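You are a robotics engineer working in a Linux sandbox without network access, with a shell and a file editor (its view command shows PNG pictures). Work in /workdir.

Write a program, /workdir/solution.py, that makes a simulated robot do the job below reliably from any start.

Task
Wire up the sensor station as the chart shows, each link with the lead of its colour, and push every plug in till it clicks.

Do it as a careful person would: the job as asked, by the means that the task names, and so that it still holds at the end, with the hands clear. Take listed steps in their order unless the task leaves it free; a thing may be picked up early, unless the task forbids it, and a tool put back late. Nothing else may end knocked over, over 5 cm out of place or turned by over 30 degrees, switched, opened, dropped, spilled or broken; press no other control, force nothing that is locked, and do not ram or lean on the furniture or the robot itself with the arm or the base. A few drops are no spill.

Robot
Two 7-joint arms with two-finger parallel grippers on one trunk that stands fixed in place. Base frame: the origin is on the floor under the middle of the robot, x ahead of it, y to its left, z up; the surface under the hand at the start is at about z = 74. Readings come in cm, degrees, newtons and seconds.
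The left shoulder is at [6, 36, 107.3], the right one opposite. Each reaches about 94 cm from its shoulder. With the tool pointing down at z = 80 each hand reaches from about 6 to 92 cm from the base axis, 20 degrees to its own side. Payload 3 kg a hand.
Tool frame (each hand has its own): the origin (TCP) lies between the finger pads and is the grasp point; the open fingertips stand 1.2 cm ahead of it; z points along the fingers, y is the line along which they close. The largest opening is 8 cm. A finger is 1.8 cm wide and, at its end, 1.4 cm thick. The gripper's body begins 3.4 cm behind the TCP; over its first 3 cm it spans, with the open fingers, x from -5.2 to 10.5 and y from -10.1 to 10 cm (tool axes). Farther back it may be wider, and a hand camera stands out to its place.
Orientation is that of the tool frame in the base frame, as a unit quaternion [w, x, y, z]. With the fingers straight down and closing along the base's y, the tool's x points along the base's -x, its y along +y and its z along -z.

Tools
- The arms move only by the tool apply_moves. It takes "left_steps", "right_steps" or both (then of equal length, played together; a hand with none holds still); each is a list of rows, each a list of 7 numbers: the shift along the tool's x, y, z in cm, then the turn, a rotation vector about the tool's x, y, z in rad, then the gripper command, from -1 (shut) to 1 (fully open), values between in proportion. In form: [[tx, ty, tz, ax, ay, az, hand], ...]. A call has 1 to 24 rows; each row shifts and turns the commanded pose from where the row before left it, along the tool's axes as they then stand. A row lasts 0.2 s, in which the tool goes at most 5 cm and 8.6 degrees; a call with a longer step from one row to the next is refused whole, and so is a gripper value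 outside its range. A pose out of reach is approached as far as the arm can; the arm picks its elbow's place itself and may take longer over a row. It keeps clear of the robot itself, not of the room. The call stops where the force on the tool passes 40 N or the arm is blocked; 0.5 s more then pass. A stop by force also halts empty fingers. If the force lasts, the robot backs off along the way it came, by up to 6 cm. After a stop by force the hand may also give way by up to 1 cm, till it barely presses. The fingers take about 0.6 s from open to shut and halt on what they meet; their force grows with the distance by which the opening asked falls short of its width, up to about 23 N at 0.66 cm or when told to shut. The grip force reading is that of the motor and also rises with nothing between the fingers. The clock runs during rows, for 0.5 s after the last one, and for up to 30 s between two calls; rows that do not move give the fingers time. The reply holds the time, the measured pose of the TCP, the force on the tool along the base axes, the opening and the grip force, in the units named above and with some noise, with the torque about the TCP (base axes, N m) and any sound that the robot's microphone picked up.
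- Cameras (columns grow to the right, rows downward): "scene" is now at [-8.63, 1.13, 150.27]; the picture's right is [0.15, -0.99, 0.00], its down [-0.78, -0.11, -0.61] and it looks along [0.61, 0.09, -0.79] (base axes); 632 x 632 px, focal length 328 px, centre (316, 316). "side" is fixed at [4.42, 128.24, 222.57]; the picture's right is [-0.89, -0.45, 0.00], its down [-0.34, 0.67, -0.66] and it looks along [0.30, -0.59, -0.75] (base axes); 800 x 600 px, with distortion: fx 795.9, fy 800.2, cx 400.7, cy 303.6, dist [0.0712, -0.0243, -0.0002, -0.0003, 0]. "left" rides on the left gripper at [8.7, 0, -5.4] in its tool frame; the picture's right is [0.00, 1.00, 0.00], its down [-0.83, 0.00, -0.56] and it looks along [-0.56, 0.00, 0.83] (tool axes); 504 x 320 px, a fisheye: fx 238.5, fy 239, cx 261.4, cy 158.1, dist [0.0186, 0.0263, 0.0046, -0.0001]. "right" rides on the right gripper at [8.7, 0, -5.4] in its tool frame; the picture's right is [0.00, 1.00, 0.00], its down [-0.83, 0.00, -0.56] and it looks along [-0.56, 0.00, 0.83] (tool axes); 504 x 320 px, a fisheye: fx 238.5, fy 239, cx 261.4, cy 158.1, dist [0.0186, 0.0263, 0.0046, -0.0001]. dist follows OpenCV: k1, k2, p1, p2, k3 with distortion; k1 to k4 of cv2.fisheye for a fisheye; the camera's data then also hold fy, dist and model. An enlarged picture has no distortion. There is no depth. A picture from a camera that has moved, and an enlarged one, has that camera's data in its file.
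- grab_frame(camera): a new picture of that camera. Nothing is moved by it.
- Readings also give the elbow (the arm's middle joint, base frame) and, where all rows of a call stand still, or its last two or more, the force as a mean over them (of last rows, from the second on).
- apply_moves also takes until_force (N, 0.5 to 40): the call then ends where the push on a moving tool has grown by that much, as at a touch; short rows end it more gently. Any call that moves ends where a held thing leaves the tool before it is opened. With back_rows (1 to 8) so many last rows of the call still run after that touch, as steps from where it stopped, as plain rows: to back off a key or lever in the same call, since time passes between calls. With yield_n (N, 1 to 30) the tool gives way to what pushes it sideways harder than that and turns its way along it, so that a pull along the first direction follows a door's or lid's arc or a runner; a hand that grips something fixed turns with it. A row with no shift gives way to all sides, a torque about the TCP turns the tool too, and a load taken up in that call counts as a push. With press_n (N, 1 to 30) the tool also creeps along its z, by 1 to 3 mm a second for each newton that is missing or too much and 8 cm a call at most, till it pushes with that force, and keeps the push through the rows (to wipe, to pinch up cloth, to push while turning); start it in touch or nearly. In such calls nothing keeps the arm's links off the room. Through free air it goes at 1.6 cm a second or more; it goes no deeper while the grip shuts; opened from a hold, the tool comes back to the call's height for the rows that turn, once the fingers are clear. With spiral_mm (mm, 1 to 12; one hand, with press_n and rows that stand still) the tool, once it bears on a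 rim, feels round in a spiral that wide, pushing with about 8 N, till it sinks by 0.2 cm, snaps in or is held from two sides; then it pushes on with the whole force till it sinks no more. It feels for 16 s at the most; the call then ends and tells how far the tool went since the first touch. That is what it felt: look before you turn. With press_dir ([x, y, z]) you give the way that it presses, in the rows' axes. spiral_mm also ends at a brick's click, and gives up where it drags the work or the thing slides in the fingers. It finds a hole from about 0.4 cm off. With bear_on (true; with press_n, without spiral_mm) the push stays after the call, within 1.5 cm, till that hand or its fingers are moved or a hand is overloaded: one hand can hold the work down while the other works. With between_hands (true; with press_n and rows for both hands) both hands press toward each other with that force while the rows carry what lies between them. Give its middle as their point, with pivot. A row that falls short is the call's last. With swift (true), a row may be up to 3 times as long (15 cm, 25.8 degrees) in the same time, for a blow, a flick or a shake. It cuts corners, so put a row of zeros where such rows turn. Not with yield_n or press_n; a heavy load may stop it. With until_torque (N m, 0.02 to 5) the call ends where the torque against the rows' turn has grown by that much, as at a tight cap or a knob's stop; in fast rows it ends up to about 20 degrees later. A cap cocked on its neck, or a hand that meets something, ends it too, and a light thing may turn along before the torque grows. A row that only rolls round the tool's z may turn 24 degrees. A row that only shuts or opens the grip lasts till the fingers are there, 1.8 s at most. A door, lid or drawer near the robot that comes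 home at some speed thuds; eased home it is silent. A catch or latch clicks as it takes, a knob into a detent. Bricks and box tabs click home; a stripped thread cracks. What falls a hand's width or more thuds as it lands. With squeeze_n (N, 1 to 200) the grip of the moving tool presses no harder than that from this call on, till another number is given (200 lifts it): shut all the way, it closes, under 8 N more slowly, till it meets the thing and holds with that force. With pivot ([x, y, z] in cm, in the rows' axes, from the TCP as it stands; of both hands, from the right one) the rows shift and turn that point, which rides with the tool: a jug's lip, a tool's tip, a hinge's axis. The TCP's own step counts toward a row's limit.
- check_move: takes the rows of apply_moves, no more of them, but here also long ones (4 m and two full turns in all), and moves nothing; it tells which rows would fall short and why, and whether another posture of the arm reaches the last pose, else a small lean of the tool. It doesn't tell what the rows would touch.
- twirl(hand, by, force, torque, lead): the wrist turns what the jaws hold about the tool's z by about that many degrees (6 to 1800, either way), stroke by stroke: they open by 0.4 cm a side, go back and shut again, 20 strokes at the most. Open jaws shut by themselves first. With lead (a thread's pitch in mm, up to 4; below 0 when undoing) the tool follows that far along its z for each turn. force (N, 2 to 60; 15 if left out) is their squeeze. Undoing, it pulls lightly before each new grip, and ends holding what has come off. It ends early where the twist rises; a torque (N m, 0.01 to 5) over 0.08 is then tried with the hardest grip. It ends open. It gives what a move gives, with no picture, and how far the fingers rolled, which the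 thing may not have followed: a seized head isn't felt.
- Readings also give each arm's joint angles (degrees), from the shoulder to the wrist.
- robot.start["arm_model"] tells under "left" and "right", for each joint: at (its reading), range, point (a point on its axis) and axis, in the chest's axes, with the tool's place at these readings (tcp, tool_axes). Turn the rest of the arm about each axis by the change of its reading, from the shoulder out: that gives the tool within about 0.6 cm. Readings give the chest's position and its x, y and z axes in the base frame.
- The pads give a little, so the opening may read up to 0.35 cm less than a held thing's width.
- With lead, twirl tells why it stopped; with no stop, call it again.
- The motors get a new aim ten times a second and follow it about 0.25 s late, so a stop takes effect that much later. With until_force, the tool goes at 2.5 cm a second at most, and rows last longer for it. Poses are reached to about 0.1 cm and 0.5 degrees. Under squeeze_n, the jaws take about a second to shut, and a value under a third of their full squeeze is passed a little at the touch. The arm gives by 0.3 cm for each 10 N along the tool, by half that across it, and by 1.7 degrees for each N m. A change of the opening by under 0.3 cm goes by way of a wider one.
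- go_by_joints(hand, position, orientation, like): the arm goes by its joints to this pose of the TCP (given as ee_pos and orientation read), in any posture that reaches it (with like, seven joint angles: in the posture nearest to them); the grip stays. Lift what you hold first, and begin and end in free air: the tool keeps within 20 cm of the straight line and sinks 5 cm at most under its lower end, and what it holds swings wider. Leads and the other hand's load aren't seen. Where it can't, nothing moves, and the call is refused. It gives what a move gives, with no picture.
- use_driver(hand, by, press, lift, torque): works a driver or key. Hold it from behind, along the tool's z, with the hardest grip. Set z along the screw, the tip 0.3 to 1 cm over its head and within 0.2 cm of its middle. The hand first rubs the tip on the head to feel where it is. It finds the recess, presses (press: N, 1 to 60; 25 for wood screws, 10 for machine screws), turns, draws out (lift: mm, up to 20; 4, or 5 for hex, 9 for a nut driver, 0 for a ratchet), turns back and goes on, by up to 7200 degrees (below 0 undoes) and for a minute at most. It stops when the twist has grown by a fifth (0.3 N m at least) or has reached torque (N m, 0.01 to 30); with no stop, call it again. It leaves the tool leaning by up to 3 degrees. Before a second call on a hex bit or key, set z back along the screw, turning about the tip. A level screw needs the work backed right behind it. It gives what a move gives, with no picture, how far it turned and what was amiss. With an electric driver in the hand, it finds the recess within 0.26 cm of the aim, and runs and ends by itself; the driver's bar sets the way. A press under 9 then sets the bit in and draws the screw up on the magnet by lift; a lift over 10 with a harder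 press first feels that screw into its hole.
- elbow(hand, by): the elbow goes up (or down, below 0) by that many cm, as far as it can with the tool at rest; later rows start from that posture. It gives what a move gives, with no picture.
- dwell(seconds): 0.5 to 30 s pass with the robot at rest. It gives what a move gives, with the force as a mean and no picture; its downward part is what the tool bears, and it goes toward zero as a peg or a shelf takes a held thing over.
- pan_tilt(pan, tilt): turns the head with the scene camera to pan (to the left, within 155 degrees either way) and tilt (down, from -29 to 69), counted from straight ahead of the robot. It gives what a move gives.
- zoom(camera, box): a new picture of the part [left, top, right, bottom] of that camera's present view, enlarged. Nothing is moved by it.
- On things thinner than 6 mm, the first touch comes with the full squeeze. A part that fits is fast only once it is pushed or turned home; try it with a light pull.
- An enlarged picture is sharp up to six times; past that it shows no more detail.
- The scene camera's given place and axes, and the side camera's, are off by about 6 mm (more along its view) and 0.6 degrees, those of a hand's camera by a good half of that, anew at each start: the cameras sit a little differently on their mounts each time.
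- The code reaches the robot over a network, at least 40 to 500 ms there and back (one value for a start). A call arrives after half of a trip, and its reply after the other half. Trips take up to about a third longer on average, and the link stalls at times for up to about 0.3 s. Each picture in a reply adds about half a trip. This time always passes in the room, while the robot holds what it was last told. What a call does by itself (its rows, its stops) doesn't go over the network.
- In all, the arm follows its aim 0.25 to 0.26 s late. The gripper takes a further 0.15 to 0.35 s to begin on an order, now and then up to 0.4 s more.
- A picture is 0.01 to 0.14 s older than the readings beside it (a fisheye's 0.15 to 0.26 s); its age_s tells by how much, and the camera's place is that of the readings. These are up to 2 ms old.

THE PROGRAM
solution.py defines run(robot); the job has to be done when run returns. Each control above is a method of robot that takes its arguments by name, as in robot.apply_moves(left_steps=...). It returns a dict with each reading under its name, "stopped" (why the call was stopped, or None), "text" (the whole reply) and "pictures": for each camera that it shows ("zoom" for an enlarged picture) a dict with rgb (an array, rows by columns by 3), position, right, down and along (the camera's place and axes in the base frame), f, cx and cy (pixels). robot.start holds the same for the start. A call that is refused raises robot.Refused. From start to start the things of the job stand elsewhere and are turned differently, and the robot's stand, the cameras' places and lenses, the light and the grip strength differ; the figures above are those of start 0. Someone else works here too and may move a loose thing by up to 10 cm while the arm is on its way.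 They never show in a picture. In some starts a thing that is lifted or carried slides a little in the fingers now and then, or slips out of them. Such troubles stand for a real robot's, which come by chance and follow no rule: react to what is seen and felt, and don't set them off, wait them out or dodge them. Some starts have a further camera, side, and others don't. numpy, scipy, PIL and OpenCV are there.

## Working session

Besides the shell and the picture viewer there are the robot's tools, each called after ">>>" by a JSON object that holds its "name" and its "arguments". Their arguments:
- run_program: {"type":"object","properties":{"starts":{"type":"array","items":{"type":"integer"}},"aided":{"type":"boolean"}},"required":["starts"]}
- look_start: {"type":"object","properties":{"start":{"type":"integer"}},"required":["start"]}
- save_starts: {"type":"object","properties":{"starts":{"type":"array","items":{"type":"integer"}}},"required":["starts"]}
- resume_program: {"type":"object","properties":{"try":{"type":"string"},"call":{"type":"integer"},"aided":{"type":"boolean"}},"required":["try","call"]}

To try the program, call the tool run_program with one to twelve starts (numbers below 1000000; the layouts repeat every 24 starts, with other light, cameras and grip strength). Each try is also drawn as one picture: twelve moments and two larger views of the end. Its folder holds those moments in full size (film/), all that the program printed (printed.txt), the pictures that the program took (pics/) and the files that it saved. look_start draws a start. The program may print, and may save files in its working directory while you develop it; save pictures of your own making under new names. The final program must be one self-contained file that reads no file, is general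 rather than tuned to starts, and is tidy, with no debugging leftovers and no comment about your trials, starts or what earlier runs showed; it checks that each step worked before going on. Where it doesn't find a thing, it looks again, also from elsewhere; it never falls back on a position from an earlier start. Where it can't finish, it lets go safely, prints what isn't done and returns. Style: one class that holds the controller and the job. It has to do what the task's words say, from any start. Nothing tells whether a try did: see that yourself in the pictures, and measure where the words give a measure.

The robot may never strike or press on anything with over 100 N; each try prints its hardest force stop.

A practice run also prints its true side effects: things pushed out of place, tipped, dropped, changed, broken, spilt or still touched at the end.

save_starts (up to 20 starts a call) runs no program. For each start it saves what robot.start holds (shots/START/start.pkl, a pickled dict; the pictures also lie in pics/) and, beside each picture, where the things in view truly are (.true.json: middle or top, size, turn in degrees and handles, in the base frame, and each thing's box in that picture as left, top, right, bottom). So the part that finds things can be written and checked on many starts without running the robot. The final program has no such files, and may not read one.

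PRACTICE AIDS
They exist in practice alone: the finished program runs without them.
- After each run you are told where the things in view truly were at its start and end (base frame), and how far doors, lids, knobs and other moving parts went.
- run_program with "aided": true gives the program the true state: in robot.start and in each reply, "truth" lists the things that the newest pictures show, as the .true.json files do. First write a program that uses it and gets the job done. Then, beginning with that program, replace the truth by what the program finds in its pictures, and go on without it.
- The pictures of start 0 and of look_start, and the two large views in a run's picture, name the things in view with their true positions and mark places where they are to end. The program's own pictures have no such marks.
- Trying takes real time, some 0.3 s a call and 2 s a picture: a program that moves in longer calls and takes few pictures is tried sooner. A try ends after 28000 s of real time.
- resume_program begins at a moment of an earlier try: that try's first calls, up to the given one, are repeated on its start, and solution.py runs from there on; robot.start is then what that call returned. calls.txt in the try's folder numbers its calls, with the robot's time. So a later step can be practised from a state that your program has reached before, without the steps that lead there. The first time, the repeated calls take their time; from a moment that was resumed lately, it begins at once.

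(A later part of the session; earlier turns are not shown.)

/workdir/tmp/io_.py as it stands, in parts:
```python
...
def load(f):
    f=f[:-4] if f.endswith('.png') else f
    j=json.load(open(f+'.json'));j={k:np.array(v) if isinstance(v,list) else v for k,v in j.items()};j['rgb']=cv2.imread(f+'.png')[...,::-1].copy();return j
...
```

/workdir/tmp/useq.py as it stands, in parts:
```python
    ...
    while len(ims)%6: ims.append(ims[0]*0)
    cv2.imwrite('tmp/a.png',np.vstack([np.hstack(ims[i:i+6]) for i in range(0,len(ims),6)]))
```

```bash
cd /workdir && cat src/f_plan.py
```

```text
    # ---------------------------------------------------------------- planning

    @staticmethod
    def box_points(low, high):
        """Points on the faces of a box."""
        lines = [np.linspace(a, b, int(np.ceil((b - a) / 2.4)) + 1) for a, b in zip(low, high)]
        points = np.stack(np.meshgrid(*lines), -1).reshape(-1, 3)
        return points[((points == low) | (points == high)).any(1)]

    def clearance(self, place, yaw, tilt):
        """How far the hand at these stances stays from the station and the plugs in it."""
        axes = (self.frame.T @ self.tool_axes(yaw, tilt)).swapaxes(-1, -2)
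        points = (self.local(place)[..., None, :] + self.hand_points @ axes).astype(np.float32)
        points = np.ascontiguousarray(np.moveaxis(points, -1, 0))
        plugs = [self.local(self.sockets[i]) + [[-7.0, -0.6, -4.0], [0.0, 0.6, 0.6]] for i in self.plugged]
        gaps = [np.max([np.maximum(a - x, x - b) for a, b, x in zip(low, high, points)], 0).min(-1)
                for low, high in np.float32([*self.solids, *plugs])]
        return np.min(gaps, 0)

    def margin(self, hand, *stance):
        """What stances have to spare in reach and clearance; below 0 where they can't be taken."""
        return np.minimum(self.spare_reach(hand, *stance), self.clearance(*stance) - LEEWAY)

    def way_clearance(self, *stances):
        """The least clearance on the straight way through the stances."""
        shares = np.linspace(0, 1, 9)
        return min(self.clearance(*(a + np.multiply.outer(shares, b - a) for a, b in zip(start, end))).min()
                   for start, end in zip(stances, stances[1:]))

    def outside(self, places):
        """How far places lie before or beside the station."""
        local = self.local(places)
        return np.maximum(-local[..., 0], np.abs(local[..., 1]) - self.solids[2, 1, 1])

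    def cover(self, view, image, place, yaw, inner, outer):
        """The most that the map shows on two strips beside a grasp, where the fingers go."""
        axes = self.tool_axes(yaw, 0.0)
        across = np.linspace(inner + 0 * yaw, outer, 7, axis=-1)
        strips = place[..., None, :] + np.concatenate([across, -across], -1)[..., None] * axes[..., None, :, 1]
        points = strips[..., None, :] + np.linspace(-1.1, 1.0, 6)[:, None] * axes[..., None, None, :, 0]
        return self.sample(cv2.blur(image, (3, 3)), self.cells(view, points)).max((-2, -1))

    def girth(self, view, place, yaw, radius):
        """Half the width that a rod of this radius has in the top view, with its blur."""
        sight = view["eye"] - place
        slant = np.sum(sight * self.heading(yaw + 90.0), -1) / sight[..., 2]
        return np.hypot(1.0, slant) * (radius + 0.25 + 0.0025 * np.linalg.norm(sight, axis=-1))

    def low_stance(self, place, yaw, tilt):
        """The stance over a place in which the fingertips skim the bench."""
        rise = 1.2 * np.cos(np.radians(tilt)) + 0.9 * np.sin(np.radians(tilt)) + SKIM
        return place * [1, 1, 0] + np.multiply.outer(self.bench + rise, UP), yaw, tilt

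    def under(self, places):
        """Where a cable lies on the bench under these places."""
        return places * [1, 1, 0] + (self.bench + CABLE_R) * UP

    def plug_stance(self, place, yaw):
        return self.low_stance(place + PLUG_HOLD * self.heading(yaw), yaw, PLUG_TILT)

    def cable_stance(self, place, yaw, tilt):
        return self.low_stance(place - 0.012 * np.asarray(tilt)[..., None] * self.heading(yaw), yaw, tilt)

    def plug_cover(self, view, place, yaw):
        return self.cover(view, view["things"], place + PLUG_HOLD * self.heading(yaw), yaw,
                          self.girth(view, place, yaw, PLUG_R + 0.1), PLUG_GAP / 2 + FINGER + 0.1)

    def open_sockets(self, index):
        return [i for i in self.links[index]["sockets"] if i not in self.plugged]

    def anchors(self, index):
        """The places of the sockets that already hold the lead."""
        return [self.sockets[i] for i in self.links[index]["sockets"] if i in self.plugged]

    def plug_margins(self, index, place, yaw):
        """For each hand, what it has to spare in taking a plug from there to its socket."""
        stance = self.plug_stance(place, yaw)
        sockets = self.sockets[self.open_sockets(index)] + (PLUG_HOLD - FRONT) * self.inward
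        reach = np.array([np.minimum(self.spare_reach(hand, *stance),
                                     4.0 * self.spare_reach(hand, sockets, self.facing, PLUG_TILT).min())
                          for hand in HANDS])
        room = np.minimum(self.clearance(*stance) - LEEWAY, self.inland(place) - 1.0)
        return np.minimum(reach, room + 0.01 * reach)

    def missed(self, places):
        """How many tries have failed close to these places."""
        return sum((np.linalg.norm((places - miss)[..., :2], axis=-1) < 1.6 for miss in self.misses), 0)

    def own_hand(self, index):
        """The hand on the side of the lead's sockets."""
        return "left" if self.local(self.sockets[self.links[index]["sockets"]])[:, 1].sum() > 0 else "right"

    def hand_for(self, view, index, plug):
        """The hand that can take the plug where it lies, or None."""
        margins = self.plug_margins(index, *plug[:2])
        if margins.max() <= 0 or self.plug_cover(view, *plug[:2]) > 0.6 or self.missed(plug[0]) >= 2:
            return None
        own = self.own_hand(index)
        return own if margins[HANDS.index(own)] > 0 else HANDS[margins.argmax()]

    def landing_scores(self, view, index, places):
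        """How well a plug of that lead would lie at these places: clear of other things, the station and the edges."""
        own = cv2.dilate(view["leads"][index], np.ones((51, 51), np.uint8))
        things = np.maximum(view["things"] * (own < 0.5), self.other_leads(view, index))
        room = cv2.distanceTransform((cv2.blur(things, (3, 3)) < 0.6).astype(np.uint8), cv2.DIST_L2, 3) * MAP_STEP
        room = self.sample(room, self.cells(view, places), 7.0)
        return (np.minimum(room, 7.0) + np.minimum(self.outside(places), 17.0)
                + np.minimum(self.inland(places - 10.0 * self.inward), 12.0) + np.minimum(self.inland(places), 16.0))

    def hanging_stance(self, landing, drop, yaw, tilt):
        """From where a plug that hangs this far under the hand comes down on a landing place."""
        outward = np.sign(self.local(landing)[..., 1:2]) * self.across
        return landing + drop * (UP + 0.11 * self.inward + 0.09 * outward) + 3.5 * UP, yaw, max(tilt, drop - 6.0)

    def first_socket(self, view, index, hand):
        """Which socket to begin a lead with and how to lay it out on the way there, as (score, socket, stances)."""
        sockets, angles, lengths = (x.ravel() for x in np.meshgrid(
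            self.open_sockets(index), np.arange(66.0, 115.0, 4.0), (26.0, 29.0, 32.0)))
        landings = (self.sockets[sockets] - SOCKET_RISE * UP
                    + lengths[:, None] * self.heading(self.facing + SIDE[hand] * angles))
        tops, yaw, tilt = self.hanging_stance(landings, HANG, self.facing, PLUG_TILT)
        scores = (self.landing_scores(view, index, landings) + 0.4 * lengths
                  + 3.0 * np.minimum(self.spare_reach(hand, tops, yaw, tilt), 1.0))
        socket, top = int(sockets[scores.argmax()]), (tops[scores.argmax()], yaw, tilt)
        return scores.max(), socket, [top, self.raised(top, -5.0), self.before(socket)]

    def cable_grasps(self, view, index, hand, traces, costs):
        """The ways to take hold of the traced cable, as (cost, stance, trace, point on it), the best first."""
        others, grasps = self.other_leads(view, index), []
        for number, (trace, cost) in enumerate(zip(traces, costs)):
            points, skews, backs, tilts, spreads = (x.ravel() for x in np.meshgrid(
                np.arange(1, len(trace) - 1), np.arange(-48.0, 49.0, 16.0), (0.0, 180.0), (3.0, 15.0, 28.0), (0, 1.2)))
            if not len(points):
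                continue
            places = trace[points]
            yaws = self.wrap(self.bearing(trace[points + 1] - trace[points - 1]) + skews + backs)
            slant = np.radians(np.abs(skews))
            inner = spreads + 1.1 * np.tan(slant) + self.girth(view, places, yaws, CABLE_R + 0.1) / np.cos(slant)
            outer = spreads + np.maximum(CABLE_GAP / 2, 0.9 * np.tan(slant) + 0.6 / np.cos(slant)) + FINGER + 0.1
            cover = np.maximum(self.cover(view, view["things"], places, yaws, inner, outer),
                               self.cover(view, others, places, yaws, 0.0, inner))
            usable = (cover < 0.6) & (inner < 2.8) & (self.inland(places) > 3.0)
            usable &= self.sample(view["leads"][index], self.cells(view, places)) > 0.4
            total = (cost[points] + (skews / 16.0) ** 2 + tilts / 10.0 + np.abs(yaws) / 60.0 + 20.0 * spreads
                     + 8.0 * self.missed(places))[usable]
            stances = self.cable_stance(places[usable], yaws[usable], tilts[usable])
            margins = self.margin(hand, *stances) if usable.any() else total
            grasps += [(total[k] - 2.0 * min(margins[k], 2.0), tuple(x[k] for x in stances), number, points[usable][k])
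                       for k in np.flatnonzero(margins > 0)]
        return sorted(grasps, key=lambda grasp: grasp[0])

    def close_grasp(self, view, index, hand, planned):
        """The best grasp of the cable near the planned one in a close view, as (stance, gap), or None."""
        dx, dy, turns, gaps = (x.ravel() for x in np.meshgrid(
            *[np.arange(-3.0, 3.1, 0.25)] * 2, np.arange(-30.0, 31.0, 10.0), (CABLE_GAP, 2.8, 3.6, 4.6, 5.6)))
        places, yaws = self.under(planned[0] + np.c_[dx, dy, 0 * dx]), planned[1] + turns
        lines = np.linspace(0.3 - gaps / 2, gaps / 2 - 0.3, 15, axis=-1)[..., None] * self.heading(yaws + 90.0)[:, None]
        ends = [(places + along * self.heading(yaws))[:, None] for along in (-0.6, 0.6)]
        held = [self.sample(view["leads"][index], self.cells(view, end + lines)) for end in ends]
        usable = np.min(np.max(held, -1), 0) > 0.5
        costs = np.hypot(dx, dy) + np.abs(turns) / 30.0 + 2.0 * gaps
        places, yaws, gaps, costs = (x[usable] for x in (places, yaws, gaps, costs))
        if not usable.any():
            return None
        inner, outer = gaps / 2 - 0.1, gaps / 2 + FINGER + 0.1
        usable = np.maximum(self.cover(view, view["things"], places, yaws, inner, outer),
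                            self.cover(view, self.other_leads(view, index, True), places, yaws, 0.0, inner)) < 0.6
        costs += (3.0 * self.cover(view, view["things"], places, yaws, inner - 0.3, outer + 0.3)
                  + 5.0 * self.cover(view, self.other_leads(view, index), places, yaws, 0.0, inner))
        for k in np.flatnonzero(usable)[np.argsort(costs[usable])]:
            stance = self.cable_stance(places[k], yaws[k], planned[2])
            if self.margin(hand, *stance) > -0.2:
                return stance, gaps[k]
        return None

    def plan_lay(self, view, index, hand, stance, near, ahead):
        """How to lay a lead out, held this far from a tip that lies ahead of the hand or not: (score, stances)."""
        drop = max(near, LEAD_LENGTH - near) - 2.0
        u, v, angles = (x.ravel() for x in np.meshgrid(
            np.arange(-10.0, 16.0, 2.5), np.arange(-57.5, 58.0, 2.5), np.arange(10.0, 91.0, 20.0)))
        landings, ways = self.world(np.c_[u, v, 0 * u + self.bench]), self.facing + np.sign(v) * angles
        yaws = self.facing + np.sign(v) * (0.0 if ahead else 75.0)
        ends = landings - LAY * self.heading(ways) + 3.4 * UP
        tops, _, tilt = self.hanging_stance(landings, drop, yaws, stance[2])
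        reach = np.minimum(self.spare_reach(hand, tops, yaws, tilt), self.spare_reach(hand, ends, yaws, stance[2]))
        scores = (self.landing_scores(view, index, landings) + np.minimum(self.inland(ends), 14.0)
                  - 0.03 * np.linalg.norm(ends - stance[0], axis=-1) - 2.5 * (not ahead))
        usable = np.flatnonzero((reach > 1.0) & (self.outside(ends) > 8.0) & (self.inland(ends) > 5.0))
        usable = usable[self.plug_margins(index, landings[usable], ways[usable]).max(0) > 0]
        for k in usable[np.argsort(-scores[usable])][:60]:
            arc = np.linspace(tops[k] - 4.0 * UP, ends[k], 4) - landings[k]
            arc = landings[k] + np.maximum(np.linalg.norm(arc, axis=-1, keepdims=True), LAY) * self.unit(arc)
            lay = [(tops[k], yaws[k], tilt), *zip(arc, [yaws[k]] * 4, np.linspace(tilt, stance[2], 4))]
            lifted = self.raised(stance, tops[k, 2] - stance[0][2])
            if self.way_clearance(lifted, *lay, self.low_stance(*lay[-1])) >= LEEWAY:
                return scores[k], lay
        return None

    def plan_relay(self, view, index, traces, plugs):
        """How to take a loose lead by its cable and lay a plug of it in the open: (hand, stance, stances), or None."""
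        tails = [self.trace(view, index, place + TAIL * self.heading(yaw), yaw + 180.0) for place, yaw, _ in plugs]
        nears = ([PLUG_LENGTH + np.arange(len(trace)) for trace in tails]
                 + [np.full(len(trace), LEAD_LENGTH / 2) for trace in traces])
        doubts = [0.0] * len(tails) + [8.0] * len(traces)
        traces, wanted = tails + traces, 8.0 + 3.0 * (self.relaid.count(index) % 3)
        bulk = cv2.GaussianBlur(view["leads"][index], (0, 0), 0.8 / MAP_STEP)
        bulks = [self.sample(bulk, self.cells(view, trace)) for trace in traces]
        costs = [doubt + np.abs(near - wanted) + 25.0 * np.maximum(bulk / (np.median(bulk) + 0.02) - 1.2, 0)
                 for doubt, near, bulk in zip(doubts, nears, bulks)]
        for hand in sorted(HANDS, key=lambda hand: hand != self.own_hand(index)):
            plans, tried = [], []
            for cost, stance, number, point in self.cable_grasps(view, index, hand, traces, costs):
                if any(np.linalg.norm(stance[0] - old[0]) < 4.0 and abs(stance[1] - old[1]) < 90.0 for old in tried):
                    continue
                tried.append(stance)
                near, onward = nears[number][point], traces[number][point - 1] - traces[number][point + 1]
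                ahead = (onward @ self.heading(stance[1]) > 0) == (near <= LEAD_LENGTH / 2)
                if found := self.plan_lay(view, index, hand, stance, near, ahead):
                    plans.append((cost - found[0], hand, stance, found[1]))
                if plans and len(tried) >= 4 or len(tried) == 10:
                    break
            if plans:
                return min(plans, key=lambda plan: plan[0])[1:]
        return None
```

```bash
cd /workdir && python3 - <<'E'
import glob,json
R=glob.glob('runs/*start7222')[0]
fs=sorted(glob.glob(f'{R}/pics/*.json'),key=lambda f:int(f.split('/')[-1].split('_')[0]))
print(len(fs))
for f in fs[:125]:
    j=json.load(open(f)); 
    p=j.get('position')
    if int(f.split('/')[-1].split('_')[0])>60: print(f.split('/')[-1], [round(x,1) for x in p] if p else None)
E
sed -n 200,260p runs/033_start7222/calls.txt | tr '\n' ';'
```

```text
353
081_right.json [54.1, -30.2, 88.3]
083_zoom.json [-7.6, 0.8, 151.8]
084_zoom.json [-7.7, 0.8, 151.8]
085_zoom.json [-7.6, 0.8, 151.8]
088_zoom.json [54.0, 40.5, 86.1]
109_left.json [50.9, 36.5, 86.6]
113_zoom.json [-7.6, 0.8, 151.8]
114_zoom.json [-7.6, 0.8, 151.8]
115_zoom.json [-7.6, 0.8, 151.8]
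118_zoom.json [62.2, -30.1, 87.5]
137_right.json [54.1, -30.0, 88.3]
139_zoom.json [-7.6, 0.8, 151.8]
140_zoom.json [-7.7, 0.8, 151.8]
141_zoom.json [-7.6, 0.8, 151.8]
144_zoom.json [72.8, -40.3, 85.4]
156_zoom.json [51.6, -5.8, 79.8]
165_right.json [54.7, -5.5, 89.2]
168_zoom.json [-7.6, 0.8, 151.8]
169_zoom.json [-7.6, 0.8, 151.8]
170_zoom.json [-7.6, 0.8, 151.8]
173_zoom.json [67.3, -29.4, 85.6]
175_zoom.json [-7.6, 0.8, 151.8]
176_zoom.json [-7.7, 0.8, 151.8]
177_zoom.json [-7.6, 0.8, 151.8]
189_zoom.json [51.5, -5.7, 80.0]
198_right.json [54.5, -5.5, 88.9]
200_zoom.json [-7.6, 0.8, 151.8]
201_zoom.json [-7.6, 0.7, 151.8]
202_zoom.json [-7.6, 0.8, 151.8]
205_zoom.json [52.1, 39.6, 87.9]
225_left.json [51.6, 36.7, 88.4]
229_zoom.json [-7.6, 0.8, 151.8]
230_zoom.json [-7.6, 0.8, 151.8]
231_zoom.json [-7.6, 0.8, 151.8]
233_zoom.json [69.0, 53.7, 85.6]
248_zoom.json [51.7, 25.3, 80.2]
258_left.json [54.9, 25.5, 89.0]
261_zoom.json [-7.6, 0.8, 151.8]
262_zoom.json [-7.6, 0.8, 151.8]
263_zoom.json [-7.6, 0.8, 151.8]
265_zoom.json [68.4, 45.5, 85.6]
268_zoom.json [77.8, 64.2, 85.6]
272_zoom.json [68.6, 45.7, 86.0]
284_zoom.json [51.6, 17.9, 79.7]
290_zoom.json [51.7, 18.1, 80.0]
296_zoom.json [51.7, 18.0, 80.2]
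308_left.json [51.7, 9.9, 86.2]
311_zoom.json [-7.6, 0.8, 151.8]
312_zoom.json [-7.6, 0.8, 151.8]
313_zoom.json [-7.6, 0.8, 151.8]
325_zoom.json [51.8, 25.5, 80.2]
333_zoom.json [51.8, 25.8, 80.2]
341_left.json [54.4, 25.5, 88.7]
343_zoom.json [-7.6, 0.8, 151.8]
344_zoom.json [-7.6, 0.8, 151.8]
345_zoom.json [-7.6, 0.8, 151.8]
347_zoom.json [76.7, 51.3, 85.3]
360_zoom.json [52.0, 33.1, 80.0]
368_left.json [54.6, 33.1, 89.1]
371_zoom.json [-7.6, 0.8, 151.8]
372_zoom.json [-7.6, 0.8, 151.8]
373_zoom.json [-7.6, 0.8, 151.8]
376_zoom.json [71.2, 58.3, 85.5]
389_zoom.json [52.0, 12.8, 80.2]
397_left.json [54.7, 12.9, 89.0]
399_zoom.json [-7.6, 0.8, 151.8]
400_zoom.json [-7.6, 0.8, 151.8]
401_zoom.json [-7.6, 0.8, 151.8]
403_zoom.json [76.0, -32.3, 86.0]
423_right.json [53.4, -28.1, 86.5]
426_zoom.json [-7.6, 0.8, 151.8]
427_zoom.json [-7.6, 0.8, 151.8]
428_zoom.json [-7.6, 0.8, 151.8]
430_zoom.json [62.6, -51.7, 87.8]
449_right.json [54.2, -30.3, 88.3]
452_zoom.json [-7.6, 0.8, 151.8]
453_zoom.json [-7.6, 0.8, 151.8]
454_zoom.json [-7.6, 0.8, 151.8]
456_zoom.json [58.9, -27.9, 85.5]
470_zoom.json [51.9, -13.1, 79.8]
478_right.json [54.8, -13.1, 89.2]
481_zoom.json [-7.6, 0.8, 151.8]
482_zoom.json [-7.6, 0.8, 151.8]
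483_zoom.json [-7.6, 0.8, 151.8]
485_zoom.json [71.8, -39.1, 85.8]
497_zoom.json [51.6, 7.2, 79.5]
506_right.json [54.8, 7.4, 89.2]
508_zoom.json [-7.6, 0.7, 151.8]
509_zoom.json [-7.6, 0.8, 151.8]
510_zoom.json [-7.6, 0.8, 151.8]
200 463.3 s zoom;201 464.4 s apply_moves;202 465.1 s apply_moves;203 465.9 s apply_moves;204 467.2 s apply_moves;205 468.8 s apply_moves;206 469.6 s apply_moves;207 470.3 s apply_moves;208 471.1 s apply_moves;209 472.8 s apply_moves;210 491.9 s apply_moves;211 495.6 s apply_moves;212 500.2 s apply_moves;213 505.4 s apply_moves;214 505.4 s zoom;215 507.3 s apply_moves;216 508.1 s apply_moves;217 508.8 s apply_moves;218 509.8 s apply_moves;219 514.6 s apply_moves;220 516.3 s apply_moves;221 517.9 s apply_moves;222 519.5 s apply_moves;223 519.5 s grab_frame;224 522.7 s apply_moves;225 524.1 s go_by_joints;226 524.1 s zoom;227 524.2 s zoom;228 524.3 s zoom;229 530.7 s apply_moves;230 530.7 s zoom;231 536.2 s apply_moves;232 538.6 s apply_moves;233 538.6 s zoom;234 544.1 s apply_moves;235 546.5 s apply_moves;236 546.5 s zoom;237 552.1 s apply_moves;238 553.3 s apply_moves;239 554.0 s apply_moves;240 555.4 s apply_moves;241 557.1 s apply_moves;242 557.9 s apply_moves;243 559.9 s apply_moves;244 571.4 s apply_moves;245 589.0 s apply_moves;246 596.6 s apply_moves;247 596.7 s zoom;248 598.6 s apply_moves;249 599.3 s apply_moves;250 602.5 s apply_moves;251 603.9 s apply_moves;252 605.0 s apply_moves;253 605.1 s zoom;254 607.4 s apply_moves;255 608.2 s apply_moves;256 611.3 s apply_moves;257 612.6 s apply_moves;258 613.8 s apply_moves;259 613.8 s zoom;260 615.7 s apply_moves;
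```

```bash
cd /workdir && python3 - <<'E'
import cv2,numpy as np
R='runs/033_start7222/pics/'
names=['248_zoom','265_zoom','268_zoom','272_zoom','284_zoom','290_zoom','296_zoom','308_left','325_zoom','333_zoom','341_left','360_zoom']
ims=[]
for n in names:
    im=cv2.imread(R+n+'.png')
    if im is None:
        import glob; im=cv2.imread(glob.glob(R+n+'.*g')[0])
    s=min(400/im.shape[1],330/im.shape[0]); im=cv2.resize(im,None,fx=s,fy=s,interpolation=cv2.INTER_AREA)
    c=np.zeros((330,400,3),np.uint8); c[:im.shape[0],:im.shape[1]]=im; cv2.putText(c,n,(4,16),0,.5,(0,255,255),1); ims.append(c)
cv2.imwrite('tmp/a.png',np.vstack([np.hstack(ims[i:i+4]) for i in range(0,12,4)]))
E
sed -n 260,300p runs/033_start7222/calls.txt | tr '\n' ';'
```

```text
260 615.7 s apply_moves;261 616.5 s apply_moves;262 634.2 s apply_moves;263 635.6 s apply_moves;264 636.7 s apply_moves;265 640.6 s apply_moves;266 641.7 s apply_moves;267 643.9 s apply_moves;268 645.0 s apply_moves;269 647.2 s apply_moves;270 647.2 s grab_frame;271 650.8 s apply_moves;272 652.5 s go_by_joints;273 652.5 s zoom;274 652.6 s zoom;275 652.7 s zoom;276 661.6 s apply_moves;277 665.2 s apply_moves;278 671.5 s apply_moves;279 673.3 s apply_moves;280 674.6 s apply_moves;281 693.8 s apply_moves;282 702.0 s apply_moves;283 707.0 s apply_moves;284 712.2 s apply_moves;285 712.2 s zoom;286 713.9 s apply_moves;287 714.7 s apply_moves;288 715.5 s apply_moves;289 716.2 s apply_moves;290 733.6 s apply_moves;291 734.9 s apply_moves;292 736.1 s apply_moves;293 736.1 s zoom;294 738.4 s apply_moves;295 739.2 s apply_moves;296 749.4 s apply_moves;297 751.3 s apply_moves;298 752.6 s apply_moves;299 755.1 s apply_moves;300 755.2 s grab_frame;
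```

View /workdir/tmp/a.png

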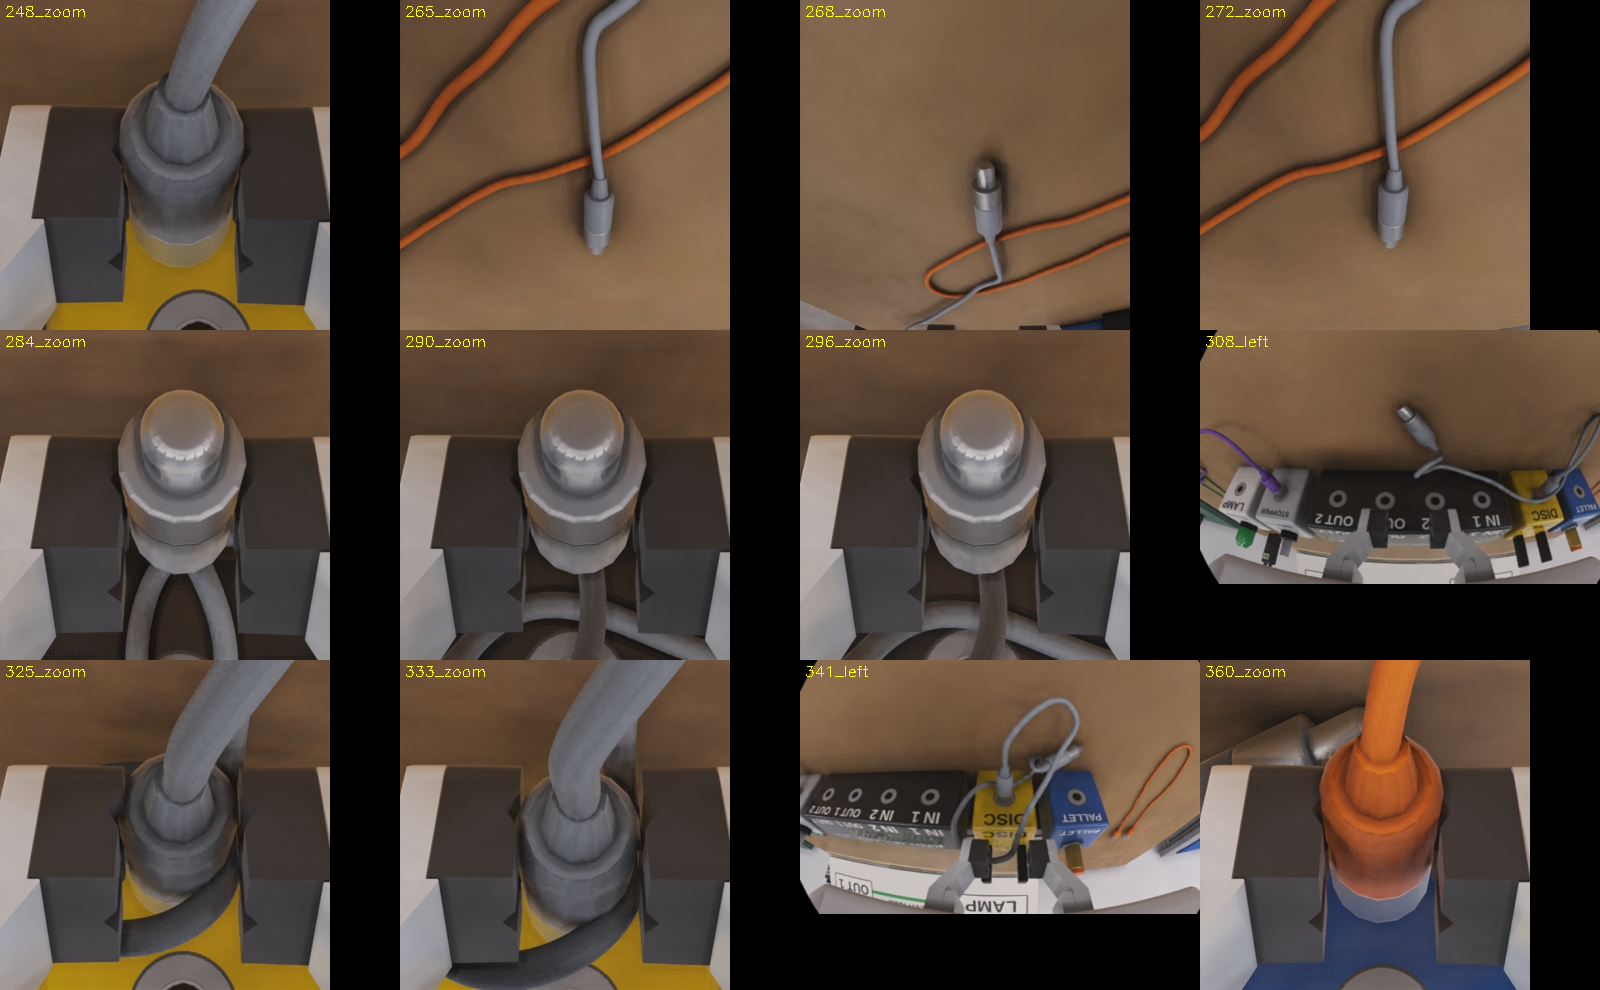

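```bash
cd /workdir && cat src/e_leads.py && cat tmp/io_.py
```

```text
    # ------------------------------------------------------- finding the leads

    @staticmethod
    def tint(rgb):
        """The colour without its brightness."""
        logs = np.log(rgb + 8.0)
        return logs[..., [0, 2]] - logs[..., 1:2]

    @staticmethod
    def likeness(tints, wanted):
        """How far tints, counted from the bench's, agree with the wanted one, from 0 to 1."""
        ratio = (tints[..., 0] + 1j * tints[..., 1]) / complex(*wanted)
        off = np.abs(np.angle(ratio, deg=True))
        return (np.clip(ratio.real / 0.75, 0, 1) * np.clip((29.0 - off) / 14.0, 0, 1)).astype(np.float32)

    @staticmethod
    def cells(view, points):
        """Where the top view shows the points."""
        eye, corner = view["eye"], view["corner"]
        flat = eye + (points - eye) * ((corner[2] - eye[2]) / (points[..., 2:] - eye[2]))
        return (flat - corner)[..., :2] / MAP_STEP + 0.5

    def inland(self, points):
        """How far points lie inside the bench's edge."""
        return -(points[..., :2] @ self.edges[:, :2].T + self.edges[:, 2]).max(-1)

    def drawn_in(self, place, by):
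        """The place, brought at least this far inside the bench's edge."""
        for *normal, offset in self.edges:
            place = place - max(place[:2] @ normal + offset + by, 0.0) * np.r_[normal, 0.0]
        return place

    def outline_bench(self, grid, colours, seen):
        """Keeps the bench's edges and the leads' tints as they stand out from its own."""
        middle = seen & (np.abs(self.local(grid)[..., 0]) < 15.0)
        tints, light = self.tint(colours), colours.sum(-1)
        self.bench_tint = np.median(tints[middle], 0)
        top = seen & (np.linalg.norm(tints - self.bench_tint, axis=-1) < 0.12)
        top &= light > 0.8 * np.median(light[middle])
        top = cv2.morphologyEx(top.astype(np.uint8), cv2.MORPH_OPEN, np.ones((15, 15), np.uint8))
        _, parts, sizes, _ = cv2.connectedComponentsWithStats(top)
        top = (top > 0) & (sizes[parts, cv2.CC_STAT_AREA] * MAP_STEP ** 2 > 300.0)
        self.edges = ConvexHull(grid[::5, ::5][top[::5, ::5], :2]).equations
        for link in self.links:
            link["tint"] = self.tint(link["colour"]) - self.bench_tint

    def top_view(self, pictures, middle, half):
        """Maps of the bench from pictures taken at one place: each lead, bare metal, and anything at all."""
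        corner = np.r_[middle[:2] - half, self.bench + CABLE_R]
        grid = self.plane(corner, np.eye(3)[0], np.eye(3)[1], 2 * np.asarray(half), MAP_STEP)
        view = {"corner": corner, "eye": pictures[0]["position"], "pictures": pictures}
        colours = self.colours_at(pictures, grid)
        seen = np.isfinite(colours[..., 0]).astype(np.uint8)
        for low, high in self.solids:
            box = self.world(self.corners((low + high) / 2, *((high - low) / 2 + 0.3)))
            box[:, 2] = np.minimum(box[:, 2], view["eye"][2] - 2.0)
            cv2.fillConvexPoly(seen, cv2.convexHull(self.cells(view, box).astype(np.int32)), 0)
        seen = (seen > 0) & ((grid - view["eye"]) @ pictures[0]["free side"] > 0)
        colours = np.nan_to_num(colours)
        if self.edges is None:
            self.outline_bench(grid, colours, seen)
        seen &= self.inland(grid[:, :, :2]) > 0.3
        tints = self.tint(colours)
        own = np.median(tints[seen], 0) if seen.any() else np.ones(2)
        tints = (tints - own) * seen[..., None]
        view["leads"] = [self.likeness(tints, link["tint"]) for link in self.links]
        view["seen"] = seen.astype(np.float32)
        view["metal"] = self.likeness(tints, -0.7 * own)
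        view["things"] = np.clip(np.linalg.norm(tints, axis=-1) / 0.4, 0, 1).astype(np.float32)
        return view

    def look(self):
        """A top view of the whole bench, from the head."""
        self.park()
        pictures = [self.zoom("scene", self.corners(self.world([2, v, self.bench]), 27, 23, 0)) for v in (-44, 0, 44)]
        return self.top_view(pictures, self.world([2, 0, 0]), (29.0, 68.0))

    def look_down(self, hand, middle, half):
        """A top view of a patch of the bench, from a hand."""
        return self.top_view([self.zoom(hand, self.corners(middle, half, half, 0))], middle, (1.5 * half,) * 2)

    def looks_from_hands(self):
        """Top views of the bench beside and before the station, one after another, from the hands."""
        for hand in HANDS:
            for u, v, yaw in ((12.0, 36.0, -50.0), (-6.0, 46.0, 0.0), (-10.0, 14.0, 0.0)):
                middle = self.world([u, v * SIDE[hand], self.bench])
                self.travel(hand, self.aim(hand, middle, self.facing + yaw * SIDE[hand], 0.0, 36.0, 65.0), rest=2)
                yield self.look_down(hand, middle, 17.0)
            self.park()

    def holds_lead(self, view, index, socket):
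        """Whether the head's view shows a plug of that lead in the socket."""
        place = self.sockets[socket]
        face = self.plane(place + 1.5 * (self.across + UP), -self.across, -UP, (3.0, 3.0), 0.05)
        hole = self.ring_match(self.colours_at(view["pictures"], face), 0.05)[24:37, 24:37].max()
        body = self.colours_at(view["pictures"], place + (PLUG_SPOTS["body"] - [FRONT, 0, 0]) @ self.frame.T)
        return hole < 0.75 and self.likeness(self.tint(body) - self.bench_tint, self.links[index]["tint"]).mean() > 0.25

    def other_leads(self, view, index, plugged=None):
        """The map of all leads but this one; with plugged, of those alone that are, or aren't, wired up."""
        return np.max([0 * view["metal"]] + [lead for other, lead in enumerate(view["leads"]) if other != index
                                             and plugged in (None, not self.open_sockets(other))], 0)

    def buried(self, view, index, traces):
        """How much of a lead's traced cable lies under other loose leads."""
        others, total = self.other_leads(view, index, False), 0.0
        for trace in traces:
            cells = self.cells(view, np.linspace(trace[2:-3], trace[3:-2], 10, endpoint=False))
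            total += 0.1 * np.maximum(self.sample(others, cells) - self.sample(view["leads"][index], cells), 0).sum()
        return total

    def overhang(self, traces):
        """A place just past the bench's edge where the traced cable runs over it, or None."""
        ends = [end for trace in traces if self.inland(trace).max() > 5.0 for end in trace[[0, -1]]]
        end = min(ends, key=self.inland, default=None)
        if end is None or self.inland(end) > 2.0:
            return None
        normal = self.edges[np.argmax(self.edges @ np.r_[end[:2], 1.0]), :2]
        return end + (self.inland(end) + 2.5) * np.r_[normal, 0.0]

    def plug_match(self, view, index, places, yaws):
        """How well the view agrees with a plug of that lead at each place and yaw, from 0 to 1."""
        axis = self.heading(yaws)
        side = self.unit(np.cross(axis, view["eye"] - places))
        frames = np.stack(np.broadcast_arrays(axis, side, np.cross(side, axis)), -2)
        lead, metal = view["leads"][index], view["metal"]

        def values(image, part):
            return self.sample(image, self.cells(view, places[..., None, :] + PLUG_SPOTS[part] @ frames))

        def clear(part):
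            return (values(view["seen"], part) - np.maximum(values(lead, part), values(metal, part))).mean(-1)

        parts = [values(lead, "body").mean(-1), values(lead, "tail").mean(-1), values(metal, "metal").mean(-1),
                 clear("beside"), clear("ahead"), clear("behind")]
        return np.prod([(0.05 + 0.95 * part) ** power for part, power in zip(parts, PLUG_WEIGHTS)], 0)

    def find_plugs(self, view, index):
        """The plugs of a lead that lie on the bench, as (place, yaw, match), the surest first."""
        thick = cv2.GaussianBlur(view["leads"][index], (0, 0), 0.4 / MAP_STEP)[::3, ::3]
        spots = np.argwhere(thick > 0.6)
        spots = spots[np.argsort(-thick[tuple(spots.T)])[:600], ::-1] * 3 * MAP_STEP
        if not len(spots):
            return []
        yaws = np.tile(np.arange(-180.0, 180.0, 12.0), (len(spots), 1))
        bodies = view["corner"] + np.c_[spots, np.zeros(len(spots))]
        bodies += (view["eye"] - bodies) * (PLUG_R - CABLE_R) / (view["eye"][2] - view["corner"][2])
        places = (bodies[:, None] + 0.5 * self.heading(yaws)).reshape(-1, 3)
        yaws = yaws.ravel()
        match = self.plug_match(view, index, places, yaws)
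        nudges = np.indices((5, 5, 5)).reshape(3, -1).T - 2.0
        plugs = []
        while match.max() > 0.45 and len(plugs) < 6:
            place, yaw = places[match.argmax()], yaws[match.argmax()]
            match[np.linalg.norm(places - place, axis=-1) < 1.0] = 0
            for size in (0.2, 0.1, 0.05):
                near, turned = place + size * nudges * [1, 1, 0], yaw + 20.0 * size * nudges[:, 2]
                fine = self.plug_match(view, index, near, turned)
                weight = np.maximum(fine - 0.98 * fine.max(), 0) + 1e-9
                place, yaw = np.average(near, 0, weight), np.average(turned, 0, weight)
            offsets = (places - place) @ self.tool_axes(yaw, 0.0)
            match[(np.abs(offsets[:, 0]) < 4.0) & (np.abs(offsets[:, 1]) < 1.1)] = 0
            plugs.append((place, self.wrap(yaw), fine.max()))
        plugs.sort(key=lambda plug: -plug[2])
        return [plug for k, plug in enumerate(plugs) if plug[2] > PLUG_SURE
                and all(np.linalg.norm(plug[0] - surer[0]) > 1.2 for surer in plugs[:k])]

    def trace(self, view, index, start, yaws):
        """Follows a lead's cable from a point on it, setting out along one of the yaws; a point to each cm."""
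        ridge = cv2.GaussianBlur(view["leads"][index], (0, 0), 0.15 / MAP_STEP)
        yaws, turns = np.atleast_1d(yaws).astype(float), np.arange(-32.0, 33.0, 4.0)
        paths = np.tile(np.r_[start[:2], view["corner"][2]], (len(yaws), 1, 1))
        scores, best, best_score = np.zeros(len(yaws)), paths[0], 0.0
        for _ in range(int(LEAD_LENGTH) - 5):
            yaws = yaws[:, None] + turns
            steps = paths[:, -1, None, None] + self.heading(yaws)[:, :, None] * np.array([[0.33], [0.67], [1.0]])
            gains = self.sample(ridge, self.cells(view, steps)).mean(-1) - 0.3 - (turns / 70.0) ** 2
            scores, ends, yaws = (scores[:, None] + gains).ravel(), steps[:, :, -1].reshape(-1, 3), yaws.ravel()
            order = np.argsort(-scores)[:1000]
            _, firsts = np.unique(np.round(np.c_[ends[order, :2] / 0.2, yaws[order] / 8.0]), axis=0, return_index=True)
            kept = order[np.sort(firsts)[:150]]
            paths = np.concatenate([paths[kept // len(turns)], ends[kept, None]], 1)
            scores, yaws = scores[kept], yaws[kept]
            if scores[0] > best_score:
                best, best_score = paths[0], scores[0]
            elif scores[0] < best_score - 1.5:
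                break
        return best

    def loose_traces(self, view, index):
        """The stretches of a lead's cable that the view shows, the longest first."""
        lead = view["leads"][index]
        thin = cv2.GaussianBlur(lead, (0, 0), 0.2 / MAP_STEP) - cv2.GaussianBlur(lead, (0, 0), 0.6 / MAP_STEP)
        seeds = self.peaks(thin, 0.15, 31)[:40, ::-1] * MAP_STEP + view["corner"][:2]
        traces = []
        while len(seeds) and len(traces) < 8:
            half = self.trace(view, index, seeds[0], np.arange(0, 360, 20))
            whole = self.trace(view, index, half[-1], self.bearing(half[-2] - half[-1])) if len(half) > 1 else half
            traces.append(whole)
            seeds = seeds[np.linalg.norm(seeds[:, None] - np.vstack([half, whole])[:, :2], axis=-1).min(1) > 1.0]
        return sorted((trace for trace in traces if len(trace) >= 7), key=len, reverse=True)
import json,glob,pickle,numpy as np,cv2
np.set_printoptions(precision=2,suppress=True,linewidth=170)
def load(f):
    f=f[:-4] if f.endswith('.png') else f
    j=json.load(open(f+'.json'));j={k:np.array(v) if isinstance(v,list) else v for k,v in j.items()};j['rgb']=cv2.imread(f+'.png')[...,::-1].copy();return j
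def zooms(run): return sorted(glob.glob(f'{run}/pics/*zoom.png'))
def truth(s):
    T={}
    for f in glob.glob(f'shots/{s%24}/pics/*.true.json'):
        for t in json.load(open(f))['things']: T[(t['name'],tuple(t['centre']))]=t
    return list(T.values())
class Fake:
    def __init__(s,n=0): s.start=pickle.load(open(f'shots/{n%24}/start.pkl','rb'))
_logs={}
def zoom_at(run,call,back=0):
    if run not in _logs: _logs[run]=([i for i,x in enumerate(pickle.load(open(run+'/log.pkl','rb'))) if x[0]=='zoom'],sorted(zooms(run),key=lambda f:int(f.split('/')[-1].split('_')[0])))
    calls,files=_logs[run]; k=max(i for i,c in enumerate(calls) if c<=call)
    return cv2.imread(files[k-back+len(files)-len(calls)])[...,::-1].copy()
def F(x):
    if isinstance(x,(tuple,list)): return '('+' '.join(F(a) for a in x)+')'
    if isinstance(x,dict): return 'V'
    if isinstance(x,np.ndarray) and x.ndim: return '['+' '.join(f'{a:.1f}' for a in x.ravel())+']'
    if isinstance(x,(float,np.floating,np.ndarray)): return f'{float(x):.2f}'
    return str(x)
```

```bash
cd /workdir && cat src/c_camera.py && cat src/dev_job.py src/dev_rec.py build.sh
```

```text
    # ----------------------------------------------------------------- cameras

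    @staticmethod
    def camera_axes(picture):
        return np.stack([picture["right"], picture["down"], picture["along"]], -1)

    @classmethod
    def corrected(cls, picture, error):
        """The picture with its camera shifted and turned by an error given in the camera's axes."""
        axes = cls.camera_axes(picture)
        right, down, along = (axes @ Rotation.from_rotvec(error[3:]).as_matrix()).T
        return dict(picture, position=picture["position"] + axes @ error[:3], right=right, down=down, along=along)

    @classmethod
    def project(cls, picture, points):
        local = (np.asarray(points, float) - picture["position"]) @ cls.camera_axes(picture)
        if picture.get("model") == "fisheye":
            radius = np.maximum(np.linalg.norm(local[..., :2], axis=-1), 1e-9)
            angle = np.arctan2(radius, local[..., 2])
            scale = angle * np.polyval(np.r_[picture["dist"][::-1], 1.0], angle ** 2) / radius
        else:
            scale = 1.0 / np.maximum(local[..., 2], 1e-3)
        return local[..., :2] * scale[..., None] * picture["f"] + [picture["cx"], picture["cy"]]

    @staticmethod
    def sample(image, pixels, outside=0.0):
        """The image's values at pixels given as (column, row) in the last axis."""
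        flat = np.clip(pixels.reshape(-1, 2), -1e4, 1e4).astype(np.float32) - 0.5
        padded = np.vstack([flat, np.zeros((-len(flat) % 1024, 2), np.float32)]).reshape(-1, 1024, 2)
        values = cv2.remap(image, padded, None, cv2.INTER_LINEAR, borderValue=(outside,) * 4)
        return values.reshape(-1, *image.shape[2:])[:len(flat)].reshape(*pixels.shape[:-1], *image.shape[2:])

    @classmethod
    def colours_at(cls, pictures, points):
        """The colours of points, each from the picture that has it most central; NaN where none has it."""
        colours = np.full(points.shape, np.nan, np.float32)
        best = np.full(points.shape[:-1], 0.497)
        for picture in pictures:
            pixels = cls.project(picture, points)
            offside = np.abs(pixels / picture["rgb"].shape[1::-1] - 0.5).max(-1)
            better = offside < best
            colours[better] = cls.sample(picture["rgb"].astype(np.float32), pixels)[better]
            best = np.minimum(best, offside)
        return colours

    @staticmethod
    def plane(corner, right, down, size, step):
        """A grid of points on a plane, as rows and columns."""
        columns, rows = (np.arange(round(length / step)) * step for length in size)
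        return corner + columns[None, :, None] * right + rows[:, None, None] * down

    def hand_lens(self, hand):
        """The hand's camera in the tool's own axes."""
        lens = dict(self.state["pictures"][hand])
        place, axes = self.pose(hand)
        lens["position"] = lens["position"] - place
        return dict(lens, **{key: axes.T @ lens[key] for key in ("position", "right", "down", "along")})

    def turn_head(self, pan, tilt):
        self.call("pan_tilt", pan=pan, tilt=tilt)
        self.lenses["scene"] = self.call("grab_frame", camera="scene")["pictures"]["scene"]

    def zoom(self, camera, points):
        """An enlarged picture that takes in the points."""
        lens, free_side = self.lenses[camera], -UP
        if camera in HANDS:
            place, axes = self.pose(camera)
            points = (np.asarray(points) - place) @ axes
            free_side = axes @ [0.68, 0.0, 0.73]    # the fingers hide what lies on the other side
        pixels = self.project(lens, points).reshape(-1, 2)
        size = np.array(lens["rgb"].shape[1::-1])
        half = np.clip(np.ptp(pixels, axis=0).max() / 2, size.max() / 12, size.min() / 2)
        middle = np.clip((pixels.min(0) + pixels.max(0)) / 2, half, size - half)
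        box = [int(x) for x in np.r_[middle - half, middle + half]]
        picture = self.call("zoom", camera=camera, box=box)["pictures"]["zoom"]
        return self.corrected({**picture, "free side": free_side}, self.mount_error[camera])

    def black_tips(self, hand):
        """For each finger, the pixels round its tip that look black, with the fingers open for a plug."""
        if self.gap[hand] != PLUG_GAP:
            self.set_gap(hand, PLUG_GAP)
        rgb = self.call("grab_frame", camera=hand)["pictures"][hand]["rgb"]
        light = cv2.GaussianBlur(rgb.max(-1).astype(np.float32), (0, 0), 0.7)
        zones = np.zeros((2, *light.shape), np.uint8)
        for zone, side in zip(zones, (-1, 1)):
            box = self.corners([0.0, side * (PLUG_GAP / 2 + 0.5), 0.3], 1.4, 0.9, 1.4)
            cv2.fillConvexPoly(zone, cv2.convexHull(self.project(self.lenses[hand], box).astype(np.int32)), 1)
        zones = (zones > 0) & self.tips[hand]
        return zones & (light < 1.5 * np.percentile(light[zones.any(0)], 20) + 12.0)

    def hooked(self, hand):
        """The side, along the tool's y, of the finger that has a cable behind its tip; 0 if neither has."""
        covered = [cv2.erode(np.uint8(tip & ~black), np.ones((3, 3), np.uint8)).sum() / max(tip.sum(), 1)
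                   for tip, black in zip(self.tips[hand], self.black_tips(hand))]
        return (2 * np.argmax(covered) - 1) * (max(covered) > 0.01)

    def aim(self, hand, target, yaw, tilt, distance, elevation):
        """The stance from which the hand's camera sees the target from this far and this high."""
        elevation = np.radians(elevation)
        eye = target + distance * (UP * np.sin(elevation) - self.heading(yaw) * np.cos(elevation))
        return eye - self.tool_axes(yaw, tilt) @ self.lenses[hand]["position"], yaw, tilt

    @staticmethod
    def corners(middle, *half):
        return np.asarray(middle) + np.array(half) * (np.indices((2, 2, 2)).reshape(3, -1).T * 2 - 1)

USE_TRUTH=True
def F(x):
    if isinstance(x,(tuple,list)): return '('+' '.join(F(a) for a in x)+')'
    if isinstance(x,np.ndarray) and x.ndim: return '['+' '.join(f'{a:.1f}' for a in x.ravel())+']'
    if isinstance(x,(float,np.floating)) or isinstance(x,np.ndarray): return f'{float(x):.2f}'
    if isinstance(x,dict): return 'V'
    return str(x)
LOG=[]
def H(a): return [x for x in a if isinstance(x,str)][0]
def say(*a): LOG.append(' '.join(str(x) for x in a))
class Dev(Wiring):
    nheld=0; nhook=0; nview=0
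    def t(s): return f"#{len(s.robot.log)-1} t{s.state['time']:.0f}"
    def zoom(s,c,p):
        x=super().zoom(c,p); s.lastpic=x; return x
    def call(s,control,**kw):
        r=super().call(control,**kw)
        if r.get('stopped') and 'until_force' not in kw and 'press_n' not in kw: say('   STOP',s.t(),r['stopped'][:100])
        if control=='go_by_joints': say('   joints',s.t(),r[kw['hand']+'_joint angles'],r[kw['hand']+'_ee_pos'],r['stopped'])
        for l in r['text'].splitlines():
            if l.startswith('heard'): say('   ',s.t(),l)
        return r
    def look(s):
        pickle.dump({k:v for k,v in vars(s).items() if k not in('robot','state','lastpic')},open(f'state{len(s.robot.log)-1}.pkl','wb')) if False else None
        s.shots=[]; v=super().look(); return v
    def top_view(s,pictures,middle,half):
        s.nview+=1
        pickle.dump(dict(pictures=[{k:v for k,v in p.items() if k!='rgb'} for p in pictures],call=len(s.robot.log)-1,middle=middle,half=half,truth=s.robot.last.get('truth'),
            vars={k:v for k,v in vars(s).items() if k not in('robot','lastpic','lenses')}),open(f'view{s.nview:02d}.pkl','wb'))
        return super().top_view(pictures,middle,half)
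    def truth_plug(s,pl):
        T=s.robot.last.get('truth')
        if not T: return None
        T=T['things'] if isinstance(T,dict) else T
        T=[x for x in T if x['name'].endswith('plug')]
        return min(T,key=lambda x:np.linalg.norm(np.array(x['centre'])-pl)) if T else None
    def held_plug(s,hand,trust):
        out=super().held_plug(hand,trust); pl,ax=s.pose(hand); tr=s.truth_plug(pl); s.nheld+=1
        pickle.dump(dict(picture={k:v for k,v in s.lastpic.items() if k!='rgb'},call=len(s.robot.log)-1,hand=hand,state={k:v for k,v in s.state.items() if k not in('pictures','truth')},truth=tr),open(f'held{s.nheld:02d}.pkl','wb'))
        lv=s.tool_axes(0.,PLUG_TILT)
        say('   held',s.nheld,np.round(lv@out[0],2),F(out[1:]),'true',tr and (np.round(lv@ax.T@(tr['centre']-pl),2),tr['tilt'],tr['yaw']))
        return out
    def black_tips(s,hand):
        s.lastblack=super().black_tips(hand); return s.lastblack
    def hooked(s,hand):
        out=super().hooked(hand); T=s.robot.last.get('truth') or []; T=T['things'] if isinstance(T,dict) else T; pl=s.pose(hand)[0]
        cov=[round(float(cv2.erode(np.uint8(t&~b),np.ones((3,3),np.uint8)).sum()/max(t.sum(),1)),3) for t,b in zip(s.tips[hand],s.lastblack)]
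        top=[(t['name'][:4],round(t['top_z']-pl[2],1)) for t in T if t['name'].endswith('lead') and t['top_z']>pl[2]-2]
        s.nhook+=1
        if out or top or max(cov)>0.003: pickle.dump(dict(rgb=s.robot.last['pictures'][hand]['rgb'],tips=s.tips[hand],black=s.lastblack,cov=cov,top=top),open(f'hook{s.nhook:02d}.pkl','wb'))
        say('   hook',s.t(),s.nhook,'->',out,cov,top); return out
    def wire(s):
        try: super().wire()
        except Exception:
            import traceback; say(traceback.format_exc()[-700:]); raise
def logged(name,pre=True):
    def f(s,*a,**k):
        if pre: say(s.t(),f'v{s.nview}',name,F(a)[1:-1])
        r=getattr(Wiring,name)(s,*a,**k)
        if not pre: say('  ',s.t(),name,F(a[1:])[1:-1],'->',F(r),'at',F(s.stance(H(a))),'w',s.width(H(a)))
        return r
    setattr(Dev,name,f)
for n in('relay','begin_anew','plug_in','push_home','looks_from_hands'): logged(n)
for n in('grasp','press','put_down','hang_and_lay','carry'): logged(n,False)
def run(robot):
    r=Rec(robot); w=Dev(r); t0=time.time()
    try: w.work()
    except Exception as e:
        import traceback; say(traceback.format_exc()[-700:]); print('EXC',repr(e))
    finally:
        r.save(); open('steps.txt','w').write('\n'.join(LOG)+'\n')
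        print('plugged',sorted(w.plugged),'drags',sum(' relay ' in l for l in LOG),'anew',sum(' begin_anew ' in l for l in LOG),'picks',sum(' plug_in ' in l for l in LOG),'presses',sum(' press ' in l for l in LOG),'t',w.state['time'],'real',int(time.time()-t0))

import pickle, time
np.set_printoptions(precision=2,suppress=True,linewidth=170)
class Rec:
    def __init__(s,r):
        s.r=r; s.start=r.start; s.Refused=r.Refused; s.log=[('start',{},s.strip(r.start))]; s.last=r.start
    def strip(s,x):
        y=dict(x)
        if 'pictures' in y: y['pictures']={k:{a:b for a,b in v.items() if a!='rgb'} for k,v in x['pictures'].items()}
        return y
    def __getattr__(s,n):
        def f(**kw):
            x=getattr(s.r,n)(**kw); s.log.append((n,kw,s.strip(x))); s.last=x; return x
        return f
    def save(s): pickle.dump(s.log,open('log.pkl','wb'))
#!/bin/bash
# build.sh [dev file]
cd /workdir; cat src/[a-z]_*.py > src/core.py
if [ -n "$1" ]; then cat src/core.py src/dev_rec.py src/$1 > solution.py; else cat src/core.py src/final_run.py > solution.py; fi
python3 -m py_compile solution.py
```

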